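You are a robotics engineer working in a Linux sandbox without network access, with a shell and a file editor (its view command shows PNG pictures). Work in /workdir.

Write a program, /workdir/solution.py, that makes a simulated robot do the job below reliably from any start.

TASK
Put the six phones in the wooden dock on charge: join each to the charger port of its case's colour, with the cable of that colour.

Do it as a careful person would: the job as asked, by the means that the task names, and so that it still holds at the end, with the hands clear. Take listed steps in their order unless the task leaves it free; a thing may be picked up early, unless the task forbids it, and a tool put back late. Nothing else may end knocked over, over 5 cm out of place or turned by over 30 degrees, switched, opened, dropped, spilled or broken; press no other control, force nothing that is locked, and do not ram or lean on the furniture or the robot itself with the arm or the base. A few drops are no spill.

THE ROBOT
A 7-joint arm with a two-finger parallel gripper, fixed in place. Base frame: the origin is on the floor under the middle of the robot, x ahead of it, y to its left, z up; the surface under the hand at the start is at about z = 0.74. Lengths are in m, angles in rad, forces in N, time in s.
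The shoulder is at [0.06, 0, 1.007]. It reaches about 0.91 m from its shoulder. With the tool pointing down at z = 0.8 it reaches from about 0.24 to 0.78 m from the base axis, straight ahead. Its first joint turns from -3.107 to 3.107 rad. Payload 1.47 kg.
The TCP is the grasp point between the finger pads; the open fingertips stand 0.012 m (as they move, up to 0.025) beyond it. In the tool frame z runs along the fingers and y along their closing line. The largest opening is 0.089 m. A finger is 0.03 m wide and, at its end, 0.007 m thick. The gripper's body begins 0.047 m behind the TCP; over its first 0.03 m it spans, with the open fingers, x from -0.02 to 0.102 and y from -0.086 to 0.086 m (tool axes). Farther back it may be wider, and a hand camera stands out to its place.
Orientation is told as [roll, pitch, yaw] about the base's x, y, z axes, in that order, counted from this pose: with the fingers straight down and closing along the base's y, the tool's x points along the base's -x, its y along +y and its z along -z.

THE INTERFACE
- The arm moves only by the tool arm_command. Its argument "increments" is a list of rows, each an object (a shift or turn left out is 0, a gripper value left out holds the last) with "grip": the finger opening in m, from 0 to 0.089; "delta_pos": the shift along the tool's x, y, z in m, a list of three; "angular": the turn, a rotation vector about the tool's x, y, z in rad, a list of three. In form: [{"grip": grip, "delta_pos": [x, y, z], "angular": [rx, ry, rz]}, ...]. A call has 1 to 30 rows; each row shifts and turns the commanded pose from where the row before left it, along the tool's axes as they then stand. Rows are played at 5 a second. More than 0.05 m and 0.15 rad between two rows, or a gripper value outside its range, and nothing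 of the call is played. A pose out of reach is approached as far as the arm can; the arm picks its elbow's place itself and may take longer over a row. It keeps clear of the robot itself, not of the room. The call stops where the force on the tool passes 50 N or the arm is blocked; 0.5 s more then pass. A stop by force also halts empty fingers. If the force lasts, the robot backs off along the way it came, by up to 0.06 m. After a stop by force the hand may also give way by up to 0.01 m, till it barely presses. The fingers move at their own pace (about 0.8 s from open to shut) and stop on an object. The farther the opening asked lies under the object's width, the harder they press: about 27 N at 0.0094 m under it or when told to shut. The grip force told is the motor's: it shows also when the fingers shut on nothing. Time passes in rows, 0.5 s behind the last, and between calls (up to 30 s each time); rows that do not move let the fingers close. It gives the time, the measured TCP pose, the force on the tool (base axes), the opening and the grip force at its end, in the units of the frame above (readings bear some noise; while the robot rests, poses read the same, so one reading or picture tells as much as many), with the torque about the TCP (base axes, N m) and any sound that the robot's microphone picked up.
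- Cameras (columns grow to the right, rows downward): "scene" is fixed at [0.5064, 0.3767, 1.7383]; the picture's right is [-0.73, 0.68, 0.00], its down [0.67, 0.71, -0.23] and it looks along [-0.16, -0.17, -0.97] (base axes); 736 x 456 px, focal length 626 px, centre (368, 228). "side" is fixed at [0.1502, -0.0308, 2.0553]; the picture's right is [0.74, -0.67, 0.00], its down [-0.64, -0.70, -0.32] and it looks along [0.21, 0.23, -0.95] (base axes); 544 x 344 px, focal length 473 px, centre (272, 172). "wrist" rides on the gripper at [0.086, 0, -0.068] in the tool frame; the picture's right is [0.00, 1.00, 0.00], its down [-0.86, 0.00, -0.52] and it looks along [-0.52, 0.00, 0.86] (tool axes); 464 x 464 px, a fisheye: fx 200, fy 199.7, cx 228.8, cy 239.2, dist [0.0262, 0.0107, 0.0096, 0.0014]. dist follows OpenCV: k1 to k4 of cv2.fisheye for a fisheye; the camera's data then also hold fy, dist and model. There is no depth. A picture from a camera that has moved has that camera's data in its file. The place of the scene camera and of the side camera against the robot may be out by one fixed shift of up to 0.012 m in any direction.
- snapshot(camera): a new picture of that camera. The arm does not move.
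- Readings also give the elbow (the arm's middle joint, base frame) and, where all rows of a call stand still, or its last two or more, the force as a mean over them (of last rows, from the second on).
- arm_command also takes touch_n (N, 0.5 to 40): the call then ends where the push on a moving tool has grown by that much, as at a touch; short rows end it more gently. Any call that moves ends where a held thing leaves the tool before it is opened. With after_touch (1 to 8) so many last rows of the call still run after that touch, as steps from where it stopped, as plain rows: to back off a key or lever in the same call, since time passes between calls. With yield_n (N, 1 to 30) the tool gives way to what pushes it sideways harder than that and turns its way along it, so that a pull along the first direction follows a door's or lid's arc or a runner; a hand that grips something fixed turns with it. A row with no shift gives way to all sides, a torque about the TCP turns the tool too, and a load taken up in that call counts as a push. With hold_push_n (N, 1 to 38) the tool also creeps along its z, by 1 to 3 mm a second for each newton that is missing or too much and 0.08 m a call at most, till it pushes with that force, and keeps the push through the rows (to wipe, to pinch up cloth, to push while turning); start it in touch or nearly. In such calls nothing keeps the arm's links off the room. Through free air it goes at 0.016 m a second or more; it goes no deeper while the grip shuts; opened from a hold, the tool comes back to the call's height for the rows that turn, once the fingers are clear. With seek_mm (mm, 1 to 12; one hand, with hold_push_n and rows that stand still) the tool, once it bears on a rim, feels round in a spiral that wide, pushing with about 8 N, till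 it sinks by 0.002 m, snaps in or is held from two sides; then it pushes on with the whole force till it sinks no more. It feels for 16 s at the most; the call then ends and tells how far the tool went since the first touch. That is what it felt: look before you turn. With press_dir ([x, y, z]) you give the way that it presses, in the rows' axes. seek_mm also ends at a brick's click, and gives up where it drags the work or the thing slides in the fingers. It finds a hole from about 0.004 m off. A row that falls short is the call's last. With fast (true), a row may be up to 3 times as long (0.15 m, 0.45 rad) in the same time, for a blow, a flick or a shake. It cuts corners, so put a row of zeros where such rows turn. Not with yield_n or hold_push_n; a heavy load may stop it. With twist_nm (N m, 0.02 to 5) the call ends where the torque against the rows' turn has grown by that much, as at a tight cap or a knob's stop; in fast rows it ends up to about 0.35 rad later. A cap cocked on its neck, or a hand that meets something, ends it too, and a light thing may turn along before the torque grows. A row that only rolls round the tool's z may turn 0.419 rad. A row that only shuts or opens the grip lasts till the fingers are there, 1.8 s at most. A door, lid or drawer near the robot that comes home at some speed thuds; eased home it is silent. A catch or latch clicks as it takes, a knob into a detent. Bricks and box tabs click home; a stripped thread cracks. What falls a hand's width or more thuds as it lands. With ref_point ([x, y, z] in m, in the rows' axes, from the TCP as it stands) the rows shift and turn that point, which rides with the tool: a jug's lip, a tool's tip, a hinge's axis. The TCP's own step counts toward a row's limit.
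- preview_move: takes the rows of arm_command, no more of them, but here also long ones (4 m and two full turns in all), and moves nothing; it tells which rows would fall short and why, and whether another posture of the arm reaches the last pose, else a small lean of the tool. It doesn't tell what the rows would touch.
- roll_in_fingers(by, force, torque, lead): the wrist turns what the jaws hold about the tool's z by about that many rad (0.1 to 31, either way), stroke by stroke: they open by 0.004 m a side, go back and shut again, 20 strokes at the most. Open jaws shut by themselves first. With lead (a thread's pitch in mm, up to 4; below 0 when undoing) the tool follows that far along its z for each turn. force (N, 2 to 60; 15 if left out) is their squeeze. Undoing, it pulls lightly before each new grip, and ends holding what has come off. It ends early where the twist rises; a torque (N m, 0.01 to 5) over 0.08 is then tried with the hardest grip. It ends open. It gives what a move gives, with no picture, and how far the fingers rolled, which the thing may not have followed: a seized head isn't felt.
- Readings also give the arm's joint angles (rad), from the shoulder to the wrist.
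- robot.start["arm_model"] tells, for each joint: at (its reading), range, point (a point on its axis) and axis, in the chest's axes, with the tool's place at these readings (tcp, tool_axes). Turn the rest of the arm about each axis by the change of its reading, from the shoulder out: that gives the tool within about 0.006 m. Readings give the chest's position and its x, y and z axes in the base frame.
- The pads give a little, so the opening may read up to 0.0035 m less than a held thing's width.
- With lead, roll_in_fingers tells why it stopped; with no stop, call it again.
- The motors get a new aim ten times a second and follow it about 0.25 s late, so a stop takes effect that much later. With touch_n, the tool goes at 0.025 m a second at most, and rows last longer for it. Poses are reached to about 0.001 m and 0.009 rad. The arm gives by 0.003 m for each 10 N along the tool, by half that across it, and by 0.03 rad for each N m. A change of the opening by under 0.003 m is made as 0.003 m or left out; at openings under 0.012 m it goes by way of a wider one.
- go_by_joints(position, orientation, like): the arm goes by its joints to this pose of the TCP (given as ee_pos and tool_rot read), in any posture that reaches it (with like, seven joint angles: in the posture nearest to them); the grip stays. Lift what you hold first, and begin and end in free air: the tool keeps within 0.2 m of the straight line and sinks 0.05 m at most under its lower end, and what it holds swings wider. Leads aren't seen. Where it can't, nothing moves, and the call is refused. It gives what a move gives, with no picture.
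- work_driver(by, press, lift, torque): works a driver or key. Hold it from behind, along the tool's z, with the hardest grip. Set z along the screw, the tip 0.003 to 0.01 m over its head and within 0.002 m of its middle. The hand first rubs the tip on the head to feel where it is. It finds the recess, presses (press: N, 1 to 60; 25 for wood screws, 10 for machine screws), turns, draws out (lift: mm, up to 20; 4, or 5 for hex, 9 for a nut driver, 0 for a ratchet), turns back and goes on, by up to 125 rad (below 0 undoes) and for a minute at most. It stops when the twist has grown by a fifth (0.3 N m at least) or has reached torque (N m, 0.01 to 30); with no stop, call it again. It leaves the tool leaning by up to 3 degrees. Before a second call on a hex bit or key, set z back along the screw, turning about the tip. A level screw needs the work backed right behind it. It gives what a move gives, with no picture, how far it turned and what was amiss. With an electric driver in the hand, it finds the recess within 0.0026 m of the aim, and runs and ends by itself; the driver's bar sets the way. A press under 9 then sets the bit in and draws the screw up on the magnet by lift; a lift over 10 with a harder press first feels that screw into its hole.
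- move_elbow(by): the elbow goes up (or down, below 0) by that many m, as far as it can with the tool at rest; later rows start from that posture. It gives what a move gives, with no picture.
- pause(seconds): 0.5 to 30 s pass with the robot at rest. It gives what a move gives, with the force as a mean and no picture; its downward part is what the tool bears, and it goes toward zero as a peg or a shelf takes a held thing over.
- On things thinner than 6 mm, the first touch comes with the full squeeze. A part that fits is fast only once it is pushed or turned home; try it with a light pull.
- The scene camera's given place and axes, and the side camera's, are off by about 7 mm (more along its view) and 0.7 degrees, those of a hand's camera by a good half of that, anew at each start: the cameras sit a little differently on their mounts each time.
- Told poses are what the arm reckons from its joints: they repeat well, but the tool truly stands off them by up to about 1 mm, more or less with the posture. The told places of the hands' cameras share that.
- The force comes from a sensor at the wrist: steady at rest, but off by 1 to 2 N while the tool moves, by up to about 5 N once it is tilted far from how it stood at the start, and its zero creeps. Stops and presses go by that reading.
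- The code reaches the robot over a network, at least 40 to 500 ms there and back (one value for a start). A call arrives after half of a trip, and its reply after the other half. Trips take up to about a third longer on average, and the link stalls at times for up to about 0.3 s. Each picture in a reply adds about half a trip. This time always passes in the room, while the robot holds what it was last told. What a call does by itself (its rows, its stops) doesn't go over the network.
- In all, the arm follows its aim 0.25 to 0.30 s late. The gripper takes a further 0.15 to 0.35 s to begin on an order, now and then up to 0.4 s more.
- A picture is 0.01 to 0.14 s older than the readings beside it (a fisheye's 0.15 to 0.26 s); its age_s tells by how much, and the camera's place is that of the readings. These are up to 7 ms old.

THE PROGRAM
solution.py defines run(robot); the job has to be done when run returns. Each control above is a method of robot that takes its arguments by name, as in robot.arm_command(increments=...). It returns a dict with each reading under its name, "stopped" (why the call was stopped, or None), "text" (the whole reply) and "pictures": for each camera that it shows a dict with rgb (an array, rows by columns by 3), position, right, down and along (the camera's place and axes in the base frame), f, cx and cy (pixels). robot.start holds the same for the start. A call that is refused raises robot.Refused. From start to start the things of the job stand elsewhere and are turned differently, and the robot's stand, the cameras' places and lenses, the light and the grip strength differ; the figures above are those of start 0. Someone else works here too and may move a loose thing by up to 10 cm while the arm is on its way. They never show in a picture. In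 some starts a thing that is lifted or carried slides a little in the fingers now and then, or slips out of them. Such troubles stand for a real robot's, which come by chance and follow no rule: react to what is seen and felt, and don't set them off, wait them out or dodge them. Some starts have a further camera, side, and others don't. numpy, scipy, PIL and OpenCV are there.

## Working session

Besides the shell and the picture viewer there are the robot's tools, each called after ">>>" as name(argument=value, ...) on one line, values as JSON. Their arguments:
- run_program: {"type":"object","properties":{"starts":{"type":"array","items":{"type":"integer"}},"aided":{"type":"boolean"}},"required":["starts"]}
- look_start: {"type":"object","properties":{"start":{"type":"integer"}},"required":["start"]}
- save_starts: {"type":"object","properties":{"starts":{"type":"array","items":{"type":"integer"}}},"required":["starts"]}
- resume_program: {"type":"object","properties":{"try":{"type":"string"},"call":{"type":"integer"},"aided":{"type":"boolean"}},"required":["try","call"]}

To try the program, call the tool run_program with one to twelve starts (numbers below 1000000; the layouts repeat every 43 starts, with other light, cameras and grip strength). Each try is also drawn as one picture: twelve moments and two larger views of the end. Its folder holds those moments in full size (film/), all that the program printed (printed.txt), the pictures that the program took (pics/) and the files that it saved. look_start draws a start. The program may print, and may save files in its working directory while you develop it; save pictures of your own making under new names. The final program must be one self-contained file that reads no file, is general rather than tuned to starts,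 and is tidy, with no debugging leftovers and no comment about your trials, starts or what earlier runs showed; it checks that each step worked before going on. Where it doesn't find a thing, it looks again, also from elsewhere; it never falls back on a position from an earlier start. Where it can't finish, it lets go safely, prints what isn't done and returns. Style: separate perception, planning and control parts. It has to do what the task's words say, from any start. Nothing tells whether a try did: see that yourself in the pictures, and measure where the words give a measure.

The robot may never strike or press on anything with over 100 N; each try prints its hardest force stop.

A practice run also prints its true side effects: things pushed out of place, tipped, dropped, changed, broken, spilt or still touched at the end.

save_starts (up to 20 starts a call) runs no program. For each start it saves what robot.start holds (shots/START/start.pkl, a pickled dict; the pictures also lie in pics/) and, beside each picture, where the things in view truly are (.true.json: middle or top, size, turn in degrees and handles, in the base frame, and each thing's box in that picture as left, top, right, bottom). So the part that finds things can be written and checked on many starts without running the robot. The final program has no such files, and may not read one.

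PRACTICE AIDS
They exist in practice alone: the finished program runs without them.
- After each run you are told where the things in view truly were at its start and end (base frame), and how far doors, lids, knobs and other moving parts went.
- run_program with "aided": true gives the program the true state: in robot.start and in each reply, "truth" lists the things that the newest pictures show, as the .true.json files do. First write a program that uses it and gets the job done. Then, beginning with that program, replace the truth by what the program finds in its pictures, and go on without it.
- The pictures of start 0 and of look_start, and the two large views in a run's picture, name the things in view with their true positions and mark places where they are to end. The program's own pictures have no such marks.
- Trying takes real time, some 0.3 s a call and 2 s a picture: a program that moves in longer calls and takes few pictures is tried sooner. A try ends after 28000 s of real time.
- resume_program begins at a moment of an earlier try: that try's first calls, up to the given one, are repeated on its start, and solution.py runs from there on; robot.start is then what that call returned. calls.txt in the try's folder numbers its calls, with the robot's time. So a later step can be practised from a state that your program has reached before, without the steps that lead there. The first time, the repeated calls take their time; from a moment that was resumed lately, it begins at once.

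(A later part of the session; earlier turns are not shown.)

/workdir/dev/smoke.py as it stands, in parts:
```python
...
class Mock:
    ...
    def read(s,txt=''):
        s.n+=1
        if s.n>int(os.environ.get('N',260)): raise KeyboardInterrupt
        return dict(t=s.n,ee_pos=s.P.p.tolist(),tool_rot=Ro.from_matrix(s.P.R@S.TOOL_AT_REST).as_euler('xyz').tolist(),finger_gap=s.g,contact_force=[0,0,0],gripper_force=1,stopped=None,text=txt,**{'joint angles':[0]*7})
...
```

View /workdir/tmp/m1.png

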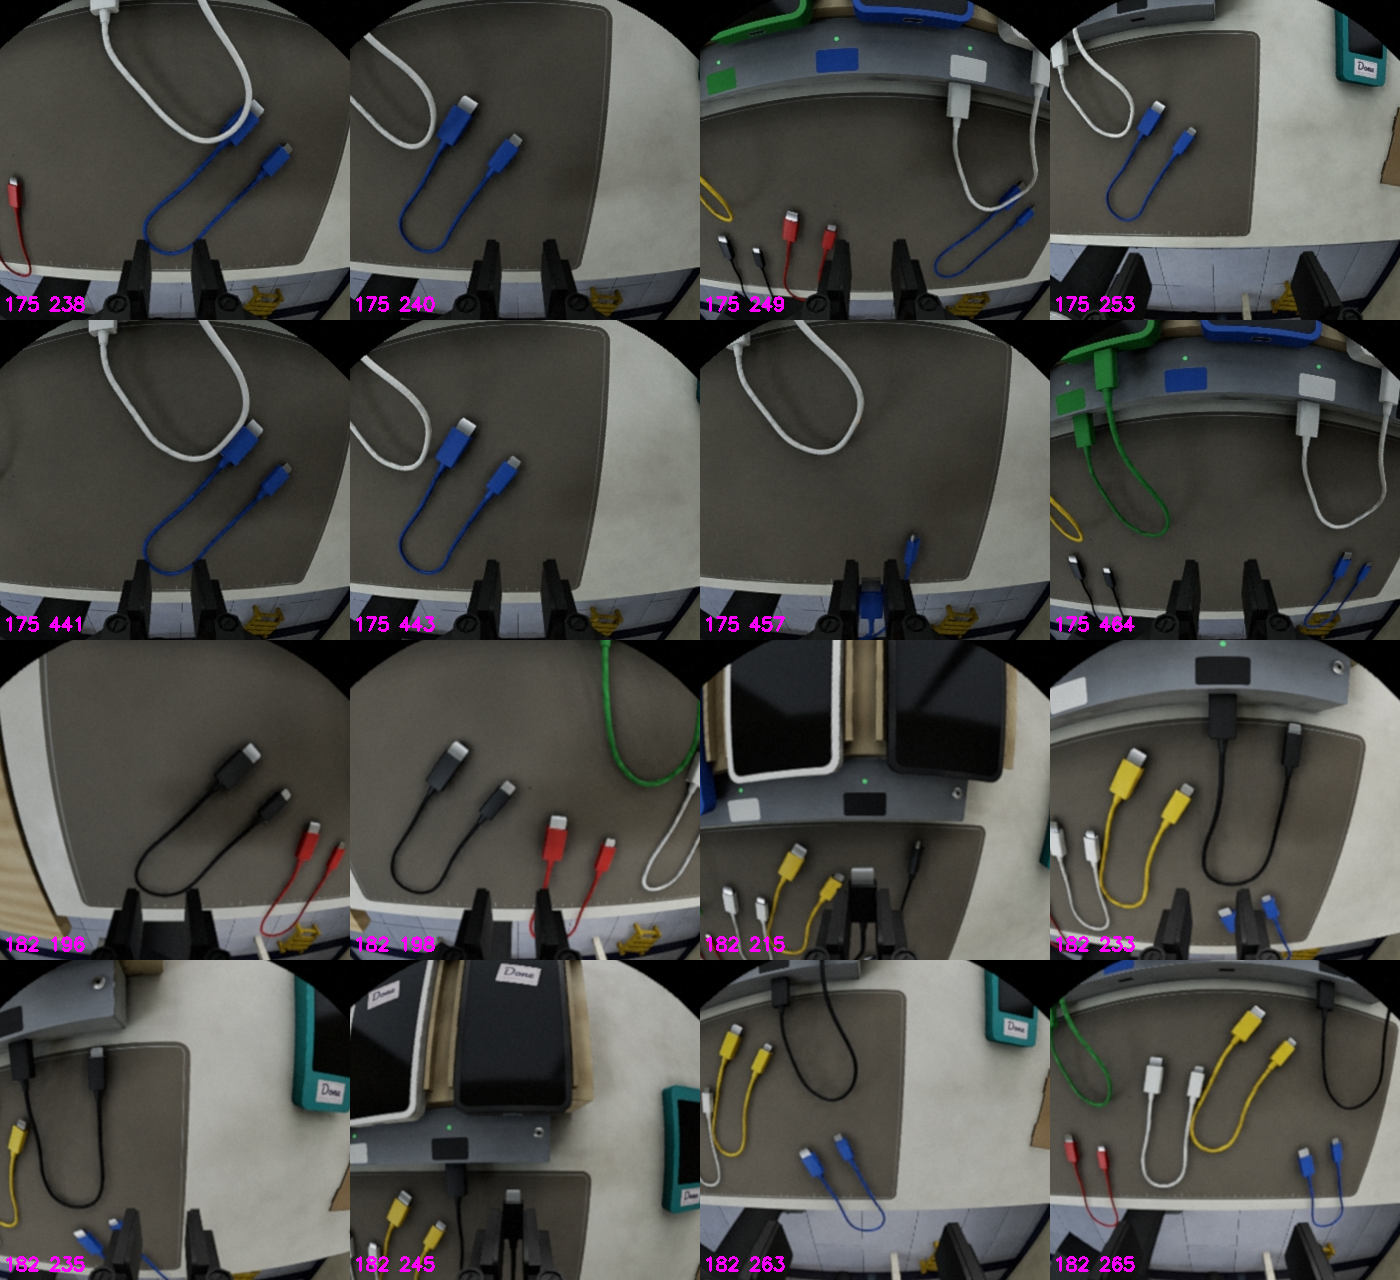

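View /workdir/tmp/m2.png

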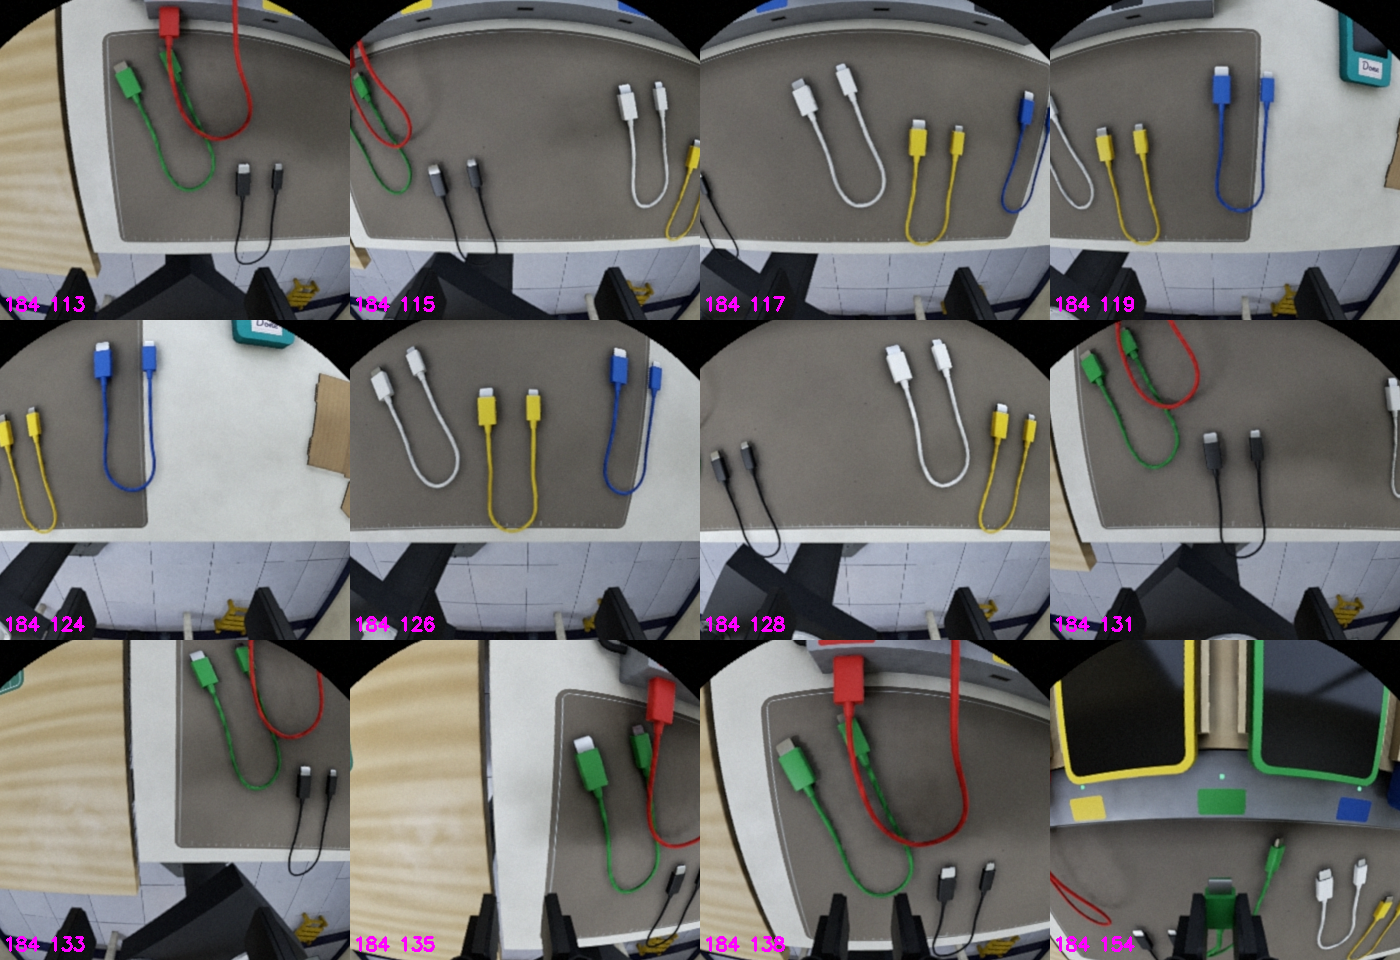

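```bash
cd /workdir; ls runs/040_start175; sed -n '238,256p;441,470p' runs/040_start175/calls.txt | cut -c1-330; grep -n "def " solution.py | sed -n '1,200p' | tail -70
```

```text
calls.txt
film
film.png
pics
printed.txt
solution.py
238 339.9 s arm_command
239 341.4 s arm_command
240 344.6 s arm_command
241 344.9 s snapshot
242 346.1 s arm_command
243 348.6 s arm_command
244 349.8 s arm_command
245 351.0 s arm_command
246 352.0 s arm_command
247 353.4 s arm_command
248 354.7 s go_by_joints
249 356.1 s arm_command
250 356.1 s snapshot
251 358.2 s arm_command
252 358.2 s snapshot
253 360.2 s arm_command
254 360.3 s snapshot
255 362.3 s arm_command
256 362.4 s snapshot
441 639.2 s arm_command
442 640.8 s arm_command
443 644.0 s arm_command
444 644.0 s snapshot
445 645.2 s arm_command
446 646.8 s arm_command
447 648.0 s arm_command
448 649.1 s arm_command
449 650.5 s arm_command
450 651.9 s arm_command
451 653.2 s arm_command
452 654.6 s arm_command
453 656.0 s arm_command
454 657.4 s arm_command
455 658.7 s arm_command
456 660.1 s arm_command
457 661.3 s arm_command
458 662.5 s arm_command
459 663.6 s arm_command
460 664.7 s arm_command
461 666.5 s arm_command
462 666.5 s snapshot
463 668.4 s arm_command
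464 668.4 s snapshot
465 669.8 s arm_command
466 671.7 s arm_command
467 673.6 s arm_command
468 674.8 s arm_command
469 676.8 s arm_command
470 678.5 s arm_command
912:def landing_cost(table, ports, colour, other):
930:    def liftable(self):
943:def choose_step(table, ports, records):
948:    def finishing(patience):
962:def cord_handle(maps, colour, near_to, reach, toward, tried=()):
987:def choose_handle(table, colour, record):
1007:def step_for_loose(table, ports, records):
1019:    def cheapest(lying, parked):
1042:def roomy_shift(table, plug):
1050:    def cost(shift):
1058:def tipping_side(cable, plug, attempt):
1065:def spare_handles(table, plug):
1075:def under_plugged_cord(table, ports, records, handle):
1083:def parking_place(table, ports, handle):
1089:    def cost(place):
1104:def parking_step(table, ports, handle):
1128:    def __init__(self, robot):
1134:    def pose(self):
1139:    def gap(self):
1143:    def force(self):
1146:    def heard(self, sound):
1149:    def picture(self):
1152:    def unfold(self, target):
1164:    def play(self, poses, rest=0, grip=None, **options):
1181:    def path(self, start, target, step=0.045, eased=False):
1194:    def move(self, *targets, step=0.045, eased=False, **options):
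1198:    def settle(self, target, **options):
1209:    def set_grip(self, opening):
1212:    def rise(self, height, **options):
1248:    def __init__(self, robot):
1261:    def view(self):
1264:    def view_from(self, hand, grip=None):
1268:    def locate_dock(self):
1285:    def calibrate(self, labels, grey, change):
1302:    def ports_in_use(self, colour):
1305:    def survey(self):
1322:    def inspect(self, colour, shape, places):
1338:    def inspect_cord(self, stretch):
1345:    def seat_gaps(self, colour):
1355:    def shifted(self, hand, x=0.0, y=0.0, z=0.0):
1359:    def holding(self, hold):
1362:    def hold_is_true(self, hold):
1368:    def is_fouled(self, handle):
1371:    def lower_onto(self, taking, opening):
1383:    def take(self, plug, goals, leans=()):
1403:    def let_go(self, width):
1409:    def hand_at(self, hold, x, y, z, heading=0.0):
1417:    def carry(self, hold, place, drag):
1430:    def bring_round(self, hold, place):
1438:    def lay_down(self, hold, place, clearance):
1445:    def give_up(self, hold):
1455:    def tip_over(self, plug, side):
1468:    def free_hand(self):
1475:    def press(self, line, travel, probing):
1497:    def insert(self, hold):
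1503:        def hand_for(x, y=0.0, z=0.0):
1522:    def push_phone_back(self, colour):
1531:    def push_home(self, colour, shape):
1555:    def plug_in(self, hold):
1570:    def move_cable(self, hold, place, drag=0.0):
1585:    def pull_out(self, plug):
1597:    def make_room(self, plug):
1611:    def fetch(self, cable, shape, places, goals):
1627:    def park(self, step, cable, places):
1644:    def join(self, cable, shape, places):
1649:    def perform(self, step):
1669:    def check_seats(self, colours):
1686:    def missing(self):
1690:    def work(self):
1706:def run(robot):
```

```bash
cd /workdir; sed -n '1355,1470p;1555,1725p' solution.py
```

```text
    def shifted(self, hand, x=0.0, y=0.0, z=0.0):
        """A pose of the hand, shifted along the dock's axes."""
        return hand.shifted(self.dock.R @ [x, y, z])

    def holding(self, hold):
        return abs(self.arm.gap - hold.gap) < 0.002

    def hold_is_true(self, hold):
        """Whether a plug still sits in the fingers much as it was taken."""
        plug = hold.plug
        pose = self.arm.pose @ hold.grip.inverse()
        return self.holding(hold) and (plug.shape is CORD or not has_slid(self.view(), pose, plug.colour, plug.shape))

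    def is_fouled(self, handle):
        return under_plugged_cord(self.table, self.ports, self.records, handle)

    def lower_onto(self, taking, opening):
        """Bring the open fingers down around a plug, and tell by how much something under them kept them short."""
        arm = self.arm
        arm.rise(taking.p[2] + 0.075)
        arm.move(taking.shifted([0, 0, 0.075]), grip=opening)
        arm.settle(taking.shifted([0, 0, 0.04]))
        if arm.move(taking.shifted([0, 0, 0.008]), step=0.005, touch_n=5.0):
            arm.move(taking, step=0.002, touch_n=5.0, rest=1)
        if 0.0015 < arm.pose.p[2] - taking.p[2] < 0.004:
            arm.move(arm.pose.shifted([0, 0, 0.0005]), rest=1)
        return arm.pose.p[2] - taking.p[2]

    def take(self, plug, goals, leans=()):
        """Grip a plug by its sides; where the fingers jam on its corners, try again with the hand rolled by each lean.

        None, with the hand open and up, where that fails.
        """
        arm, shape = self.arm, plug.shape
        for lean in (0.0, *leans):
            grip, taking = plan_grip(shape, self.dock @ plug.pose, [self.dock @ goal for goal in goals], lean)
            short = self.lower_onto(taking, shape.width + 0.009)
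            if short < 0.0045:
                arm.set_grip(0.0)
                if not arm.reading["stopped"] and abs(arm.gap - shape.width) < 0.0014:
                    self.hold = Hold(plug, grip.shifted([0, 0, short]), arm.gap)
                    return self.hold
            jammed = shape.width < arm.gap < np.hypot(shape.width, shape.height) + 0.0005
            self.let_go(shape.width)
            if not (jammed or lean):
                break
        return None

    def let_go(self, width):
        self.hold = None
        self.arm.set_grip(max(width, min(self.arm.gap, width + 0.005)) + 0.008)
        self.arm.rise(self.arm.aim.p[2] + 0.02, step=0.01)
        self.arm.rise(TABLE_Z + TRAVEL_HEIGHT)

    def hand_at(self, hold, x, y, z, heading=0.0):
        """The hand's pose that puts a held plug at a place, pitched up where the reach demands it."""
        for raised in np.arange(0.0, 0.9, 0.03):
            hand = self.dock @ Pose(np.array([x, y, z]), about_z(heading) @ turn([0.0, -raised, 0.0])) @ hold.grip
            if within_reach(hand):
                return hand
        return leaned(self.dock @ level_pose(x, y, z, heading) @ hold.grip)

    def carry(self, hold, place, drag):
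        """Lift a cable clear by a plug, and lower it so that the other plug comes to lie beside place."""
        arm, plug = self.arm, hold.plug
        heading = plug.pose.heading
        over = np.clip(plug.xy + 0.04 * unit(heading), [-0.2, -np.inf], [-0.07, np.inf])
        above = place + HANG_AHEAD - [0.0, drag]
        return (arm.move(self.shifted(arm.aim, x=-0.006, z=0.025), step=0.0125)
                and arm.move(self.hand_at(hold, *over, CARRY_HEIGHT, heading), eased=True, step=0.04)
                and arm.move(self.hand_at(hold, min(above[0], -0.07), above[1], CARRY_HEIGHT), eased=True, step=0.03)
                and arm.move(self.hand_at(hold, *above, HANG_HEIGHT), eased=True, step=0.02, rest=5)
                and arm.move(self.hand_at(hold, *above, HANG_HEIGHT - 0.035), step=0.008)
                and arm.move(self.hand_at(hold, place[0] - 0.028, place[1], 0.07), step=0.016, rest=2))

    def bring_round(self, hold, place):
        """Bring the plug of a cable whose other end is in to a place, over whatever is plugged in."""
        arm, plug = self.arm, hold.plug
        height = PHONE_PORT[2] + (0.0 if abs(plug.xy[1] - place[1]) < 0.03 else 0.025)
        return (arm.move(self.shifted(arm.aim, x=-0.006, z=0.025), step=0.0125)
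                and arm.move(self.hand_at(hold, min(plug.xy[0], -0.035), plug.xy[1], height, plug.pose.heading),
                             self.hand_at(hold, place[0] - 0.05, place[1], height), step=0.02, rest=2))

    def lay_down(self, hold, place, clearance):
        """Set a held plug on the table and let go of it."""
        height = hold.plug.shape.height / 2
        self.arm.move(self.hand_at(hold, *place, height + 0.03), step=0.016)
        self.arm.move(self.hand_at(hold, *place, height + clearance), step=0.003, touch_n=3.0)
        self.let_go(hold.plug.shape.width)

    def give_up(self, hold):
        """Free the hand. A plug that is still held may sit askew, so it is let go a little above the table."""
        if self.holding(hold):
            here = (self.dock.inverse() @ self.arm.pose @ hold.grip.inverse()).p
            place = [min(here[0], -0.045), here[1]]
            self.arm.move(self.hand_at(hold, *place, here[2]), step=0.008)
            self.lay_down(hold, place, clearance=0.015)
        else:
            self.let_go(hold.plug.shape.width)

    def tip_over(self, plug, side):
        """Sweep the shut fingers across a plug that stands on its edge, just high enough to pass over a flat one."""
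        pose = self.dock @ level_pose(*plug.xy, 0.0, plug.pose.heading)
        height = FINGER_REACH + WIDE.height + 0.0015
        start, end = (leaned(pose @ hand_pose(-0.004, side * y, height)) for y in (-0.024, 0.016))
        self.arm.rise(TABLE_Z + TRAVEL_HEIGHT)
        self.arm.move(start.shifted([0, 0, 0.07]), grip=0.0)
        self.arm.settle(start.shifted([0, 0, 0.03]))
        self.arm.move(start, step=0.004, touch_n=3.0)
        above = max(self.arm.pose.p[2] - start.p[2], 0.0)
        self.arm.move(end.shifted([0, 0, above]), step=0.005, touch_n=5.0)
        self.arm.rise(TABLE_Z + TRAVEL_HEIGHT)

    def free_hand(self):
        self.arm.aim = self.arm.pose
        if self.hold:
    def plug_in(self, hold):
        """Push a held plug home and let go of it; one that finds no way in is laid down for another try."""
        colour, shape = hold.plug.colour, hold.plug.shape
        outcome = self.insert(hold)
        if outcome in ("home", "inside"):
            self.let_go(shape.width)
        else:
            self.give_up(hold)
        home = outcome == "home" or (outcome == "inside" and self.push_home(colour, shape))
        if home:
            self.records[colour].seated.add(shape)
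        return home

    # ---------------------------------------------------------------- the steps

    def move_cable(self, hold, place, drag=0.0):
        """Bring a held plug close to a place, with the rest of its cable laid out where that is loose."""
        record = self.records[hold.plug.colour]
        if record.seated:
            arrived = self.bring_round(hold, place)
        else:
            record.moves += 1
            record.faults.clear()
            record.tried.clear()
            arrived = self.carry(hold, place, drag)
        if arrived and self.hold_is_true(hold):
            return True
        self.give_up(hold)
        return False

    def pull_out(self, plug):
        """Draw a wide plug out of the charger, unless its cable turns out to be in at the other end."""
        record = self.records[plug.colour]
        self.check_seats([plug.colour])
        hold = record.seated == {WIDE} and self.take(plug, [plug.pose])
        if hold:
            self.arm.move(self.shifted(self.arm.aim, x=-0.024), step=0.003)
            record.seated.clear()
        else:
            record.moves += 1
        return hold

    def make_room(self, plug):
        """Free a crowded plug: lift its cable by the plug's front end and park it, or drag it aside by the cord."""
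        handles = (handle for handle in spare_handles(self.table, plug) if not self.is_fouled(handle))
        hold = next(filter(None, (self.take(handle, []) for handle in handles)), None)
        if hold and hold.plug.shape is CORD:
            lifted = self.shifted(self.arm.aim, z=0.004)
            self.arm.move(lifted, leaned(self.shifted(lifted, *roomy_shift(self.table, plug))), step=0.005, touch_n=8.0)
            self.let_go(CORD.width)
        elif hold:
            hold.grip = hold.grip.shifted([FRONT_GRIP, 0.0, 0.0])
            place = parking_place(self.table, self.ports, plug)
            if self.move_cable(hold, place):
                self.lay_down(hold, place, clearance=0.0005)

    def fetch(self, cable, shape, places, goals):
        """Measure a plug and take it. Where a loose cable's wide plug cannot be taken, ready it for the next try."""
        record, hold = self.records[cable.colour], None
        plug = self.inspect(cable.colour, shape, places)
        lies_flat = plug and plug.lies_flat
        if lies_flat and (record.seated or not self.is_fouled(plug)):
            lean = np.copysign(RETAKE_ROLL, plug.roll)
            hold = self.take(Plug(cable.colour, shape, resting_pose(plug)), goals, (lean, -lean))
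        if not hold and shape is WIDE and not record.seated:
            plug = plug or cable.plugs[WIDE]
            if lies_flat:
                self.make_room(plug)
            elif plug.xy[0] < -0.04:
                self.tip_over(plug, tipping_side(cable, plug, record.faults[WIDE]))
        return hold

    def park(self, step, cable, places):
        shape = step.handle.shape
        if step.kind == "unplug":
            hold = self.pull_out(step.handle)
        elif shape is CORD:
            stretch = self.inspect_cord(step.handle)
            hold = stretch and not self.is_fouled(stretch) and self.take(stretch, [])
        else:
            hold = self.fetch(cable, shape, places, [])
        if not (hold and self.move_cable(hold, step.place, step.drag)):
            return False
        if shape is CORD:
            self.lay_down(hold, step.place - [0.03, 0.0], clearance=0.006)
        else:
            self.lay_down(hold, step.place, clearance=0.0005)
        return True

    def join(self, cable, shape, places):
        seat = seat_of(self.ports, cable.colour, shape)
        hold = self.fetch(cable, shape, places, [seat])
        return hold and self.move_cable(hold, seat.p[:2]) and self.plug_in(hold)

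    def perform(self, step):
        """Carry out a step; after a wide plug comes its narrow one. A failure is noted for the next plan."""
        colour, shape = step.handle.colour, step.handle.shape
        record, cable = self.records[colour], self.table.cables[colour]
        places = [plug.xy for plug in sorted(cable.plugs.values(), key=lambda plug: plug.shape is not shape)]
        done = False
        try:
            if step.kind != "join":
                done = self.park(step, cable, places)
            elif self.join(cable, shape, places):
                shape, landing = NARROW, seat_of(self.ports, colour, WIDE).p[:2] - SPREAD - [0.015, 0.0]
                done = NARROW in record.seated or self.join(cable, NARROW, [landing])
        except (self.arm.robot.Refused, ValueError, cv2.error) as error:
            print(f"A step with the {colour} cable was broken off: {error}")
            self.free_hand()
        if not done:
            record.faults[shape] += 1
            record.tried.append(step.handle.xy)
            self.check_seats([colour])

    def check_seats(self, colours):
        """Look at the ports of these colours, push on every plug that is in doubt, and correct the records."""
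        for colour in sorted(colours, key=lambda colour: self.ports[colour, WIDE][1]):
            record = self.records[colour]
            for shape, out in self.seat_gaps(colour).items():
                looks_home = out is not None and out < HOME_WITHIN[shape]
                as_recorded = looks_home if shape in record.seated else out is None
                if as_recorded:
                    continue
                if self.push_home(colour, shape):
                    record.seated.add(shape)
                elif shape in record.seated:
                    record.seated.remove(shape)
                    record.may_hang_on_phone |= shape is NARROW

    # ---------------------------------------------------------------- the whole job

    def missing(self):
        return [f"{colour} {shape.name}" for colour in COLOURS for shape in SHAPES
                if shape not in self.records[colour].seated]

    def work(self):
        if not self.locate_dock():
            print("The charger was not found.")
            return
        for _ in range(MOST_STEPS):
            self.table = self.survey() if self.missing() else None
            step = self.table and choose_step(self.table, self.ports, self.records)
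            if step:
                self.perform(step)
            else:
                missing = self.missing()
                self.check_seats(COLOURS)
                if self.missing() == missing or not self.missing():
                    return


def run(robot):
    job = Job(robot)
    try:
        job.work()
    except (robot.Refused, ValueError, cv2.error) as error:
        print(f"The job was broken off: {error}")
    job.free_hand()
    job.arm.rise(TABLE_Z + 0.2)
    missing = job.missing()
    print(f"Not done. These plugs are not in: {', '.join(missing)}." if missing else "All six phones are on charge.")
```

```bash
cd /workdir; python3 - <<'E'
import cv2,numpy as np,glob
ims=[]
for n in ['385','457','464','493']:
    f=glob.glob(f'runs/040_start175/pics/{n}_wrist.png')[0]
    i=cv2.imread(f)[190:400,130:340]; i=cv2.resize(i,None,fx=2,fy=2,interpolation=cv2.INTER_CUBIC)
    cv2.putText(i,n,(3,25),0,0.8,(255,0,255),2); ims.append(i)
cv2.imwrite('tmp/m.png',np.hstack(ims))
E
sed -n '240,256p' runs/040_start175/calls.txt >/dev/null; python3 -c "import ast;ast.parse(open('/workdir/solution.py').read());print('ok')"; grep -nE "open\(|truth|imwrite|pickle|np\.load|np\.save" solution.py
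```

```text
ok
```

View /workdir/tmp/m.png

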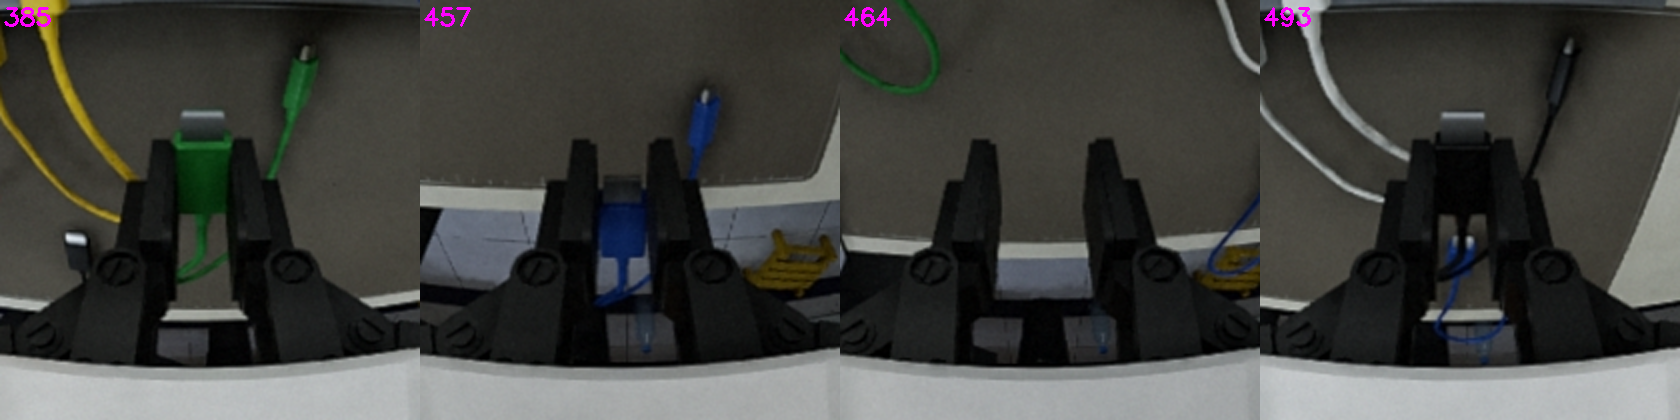

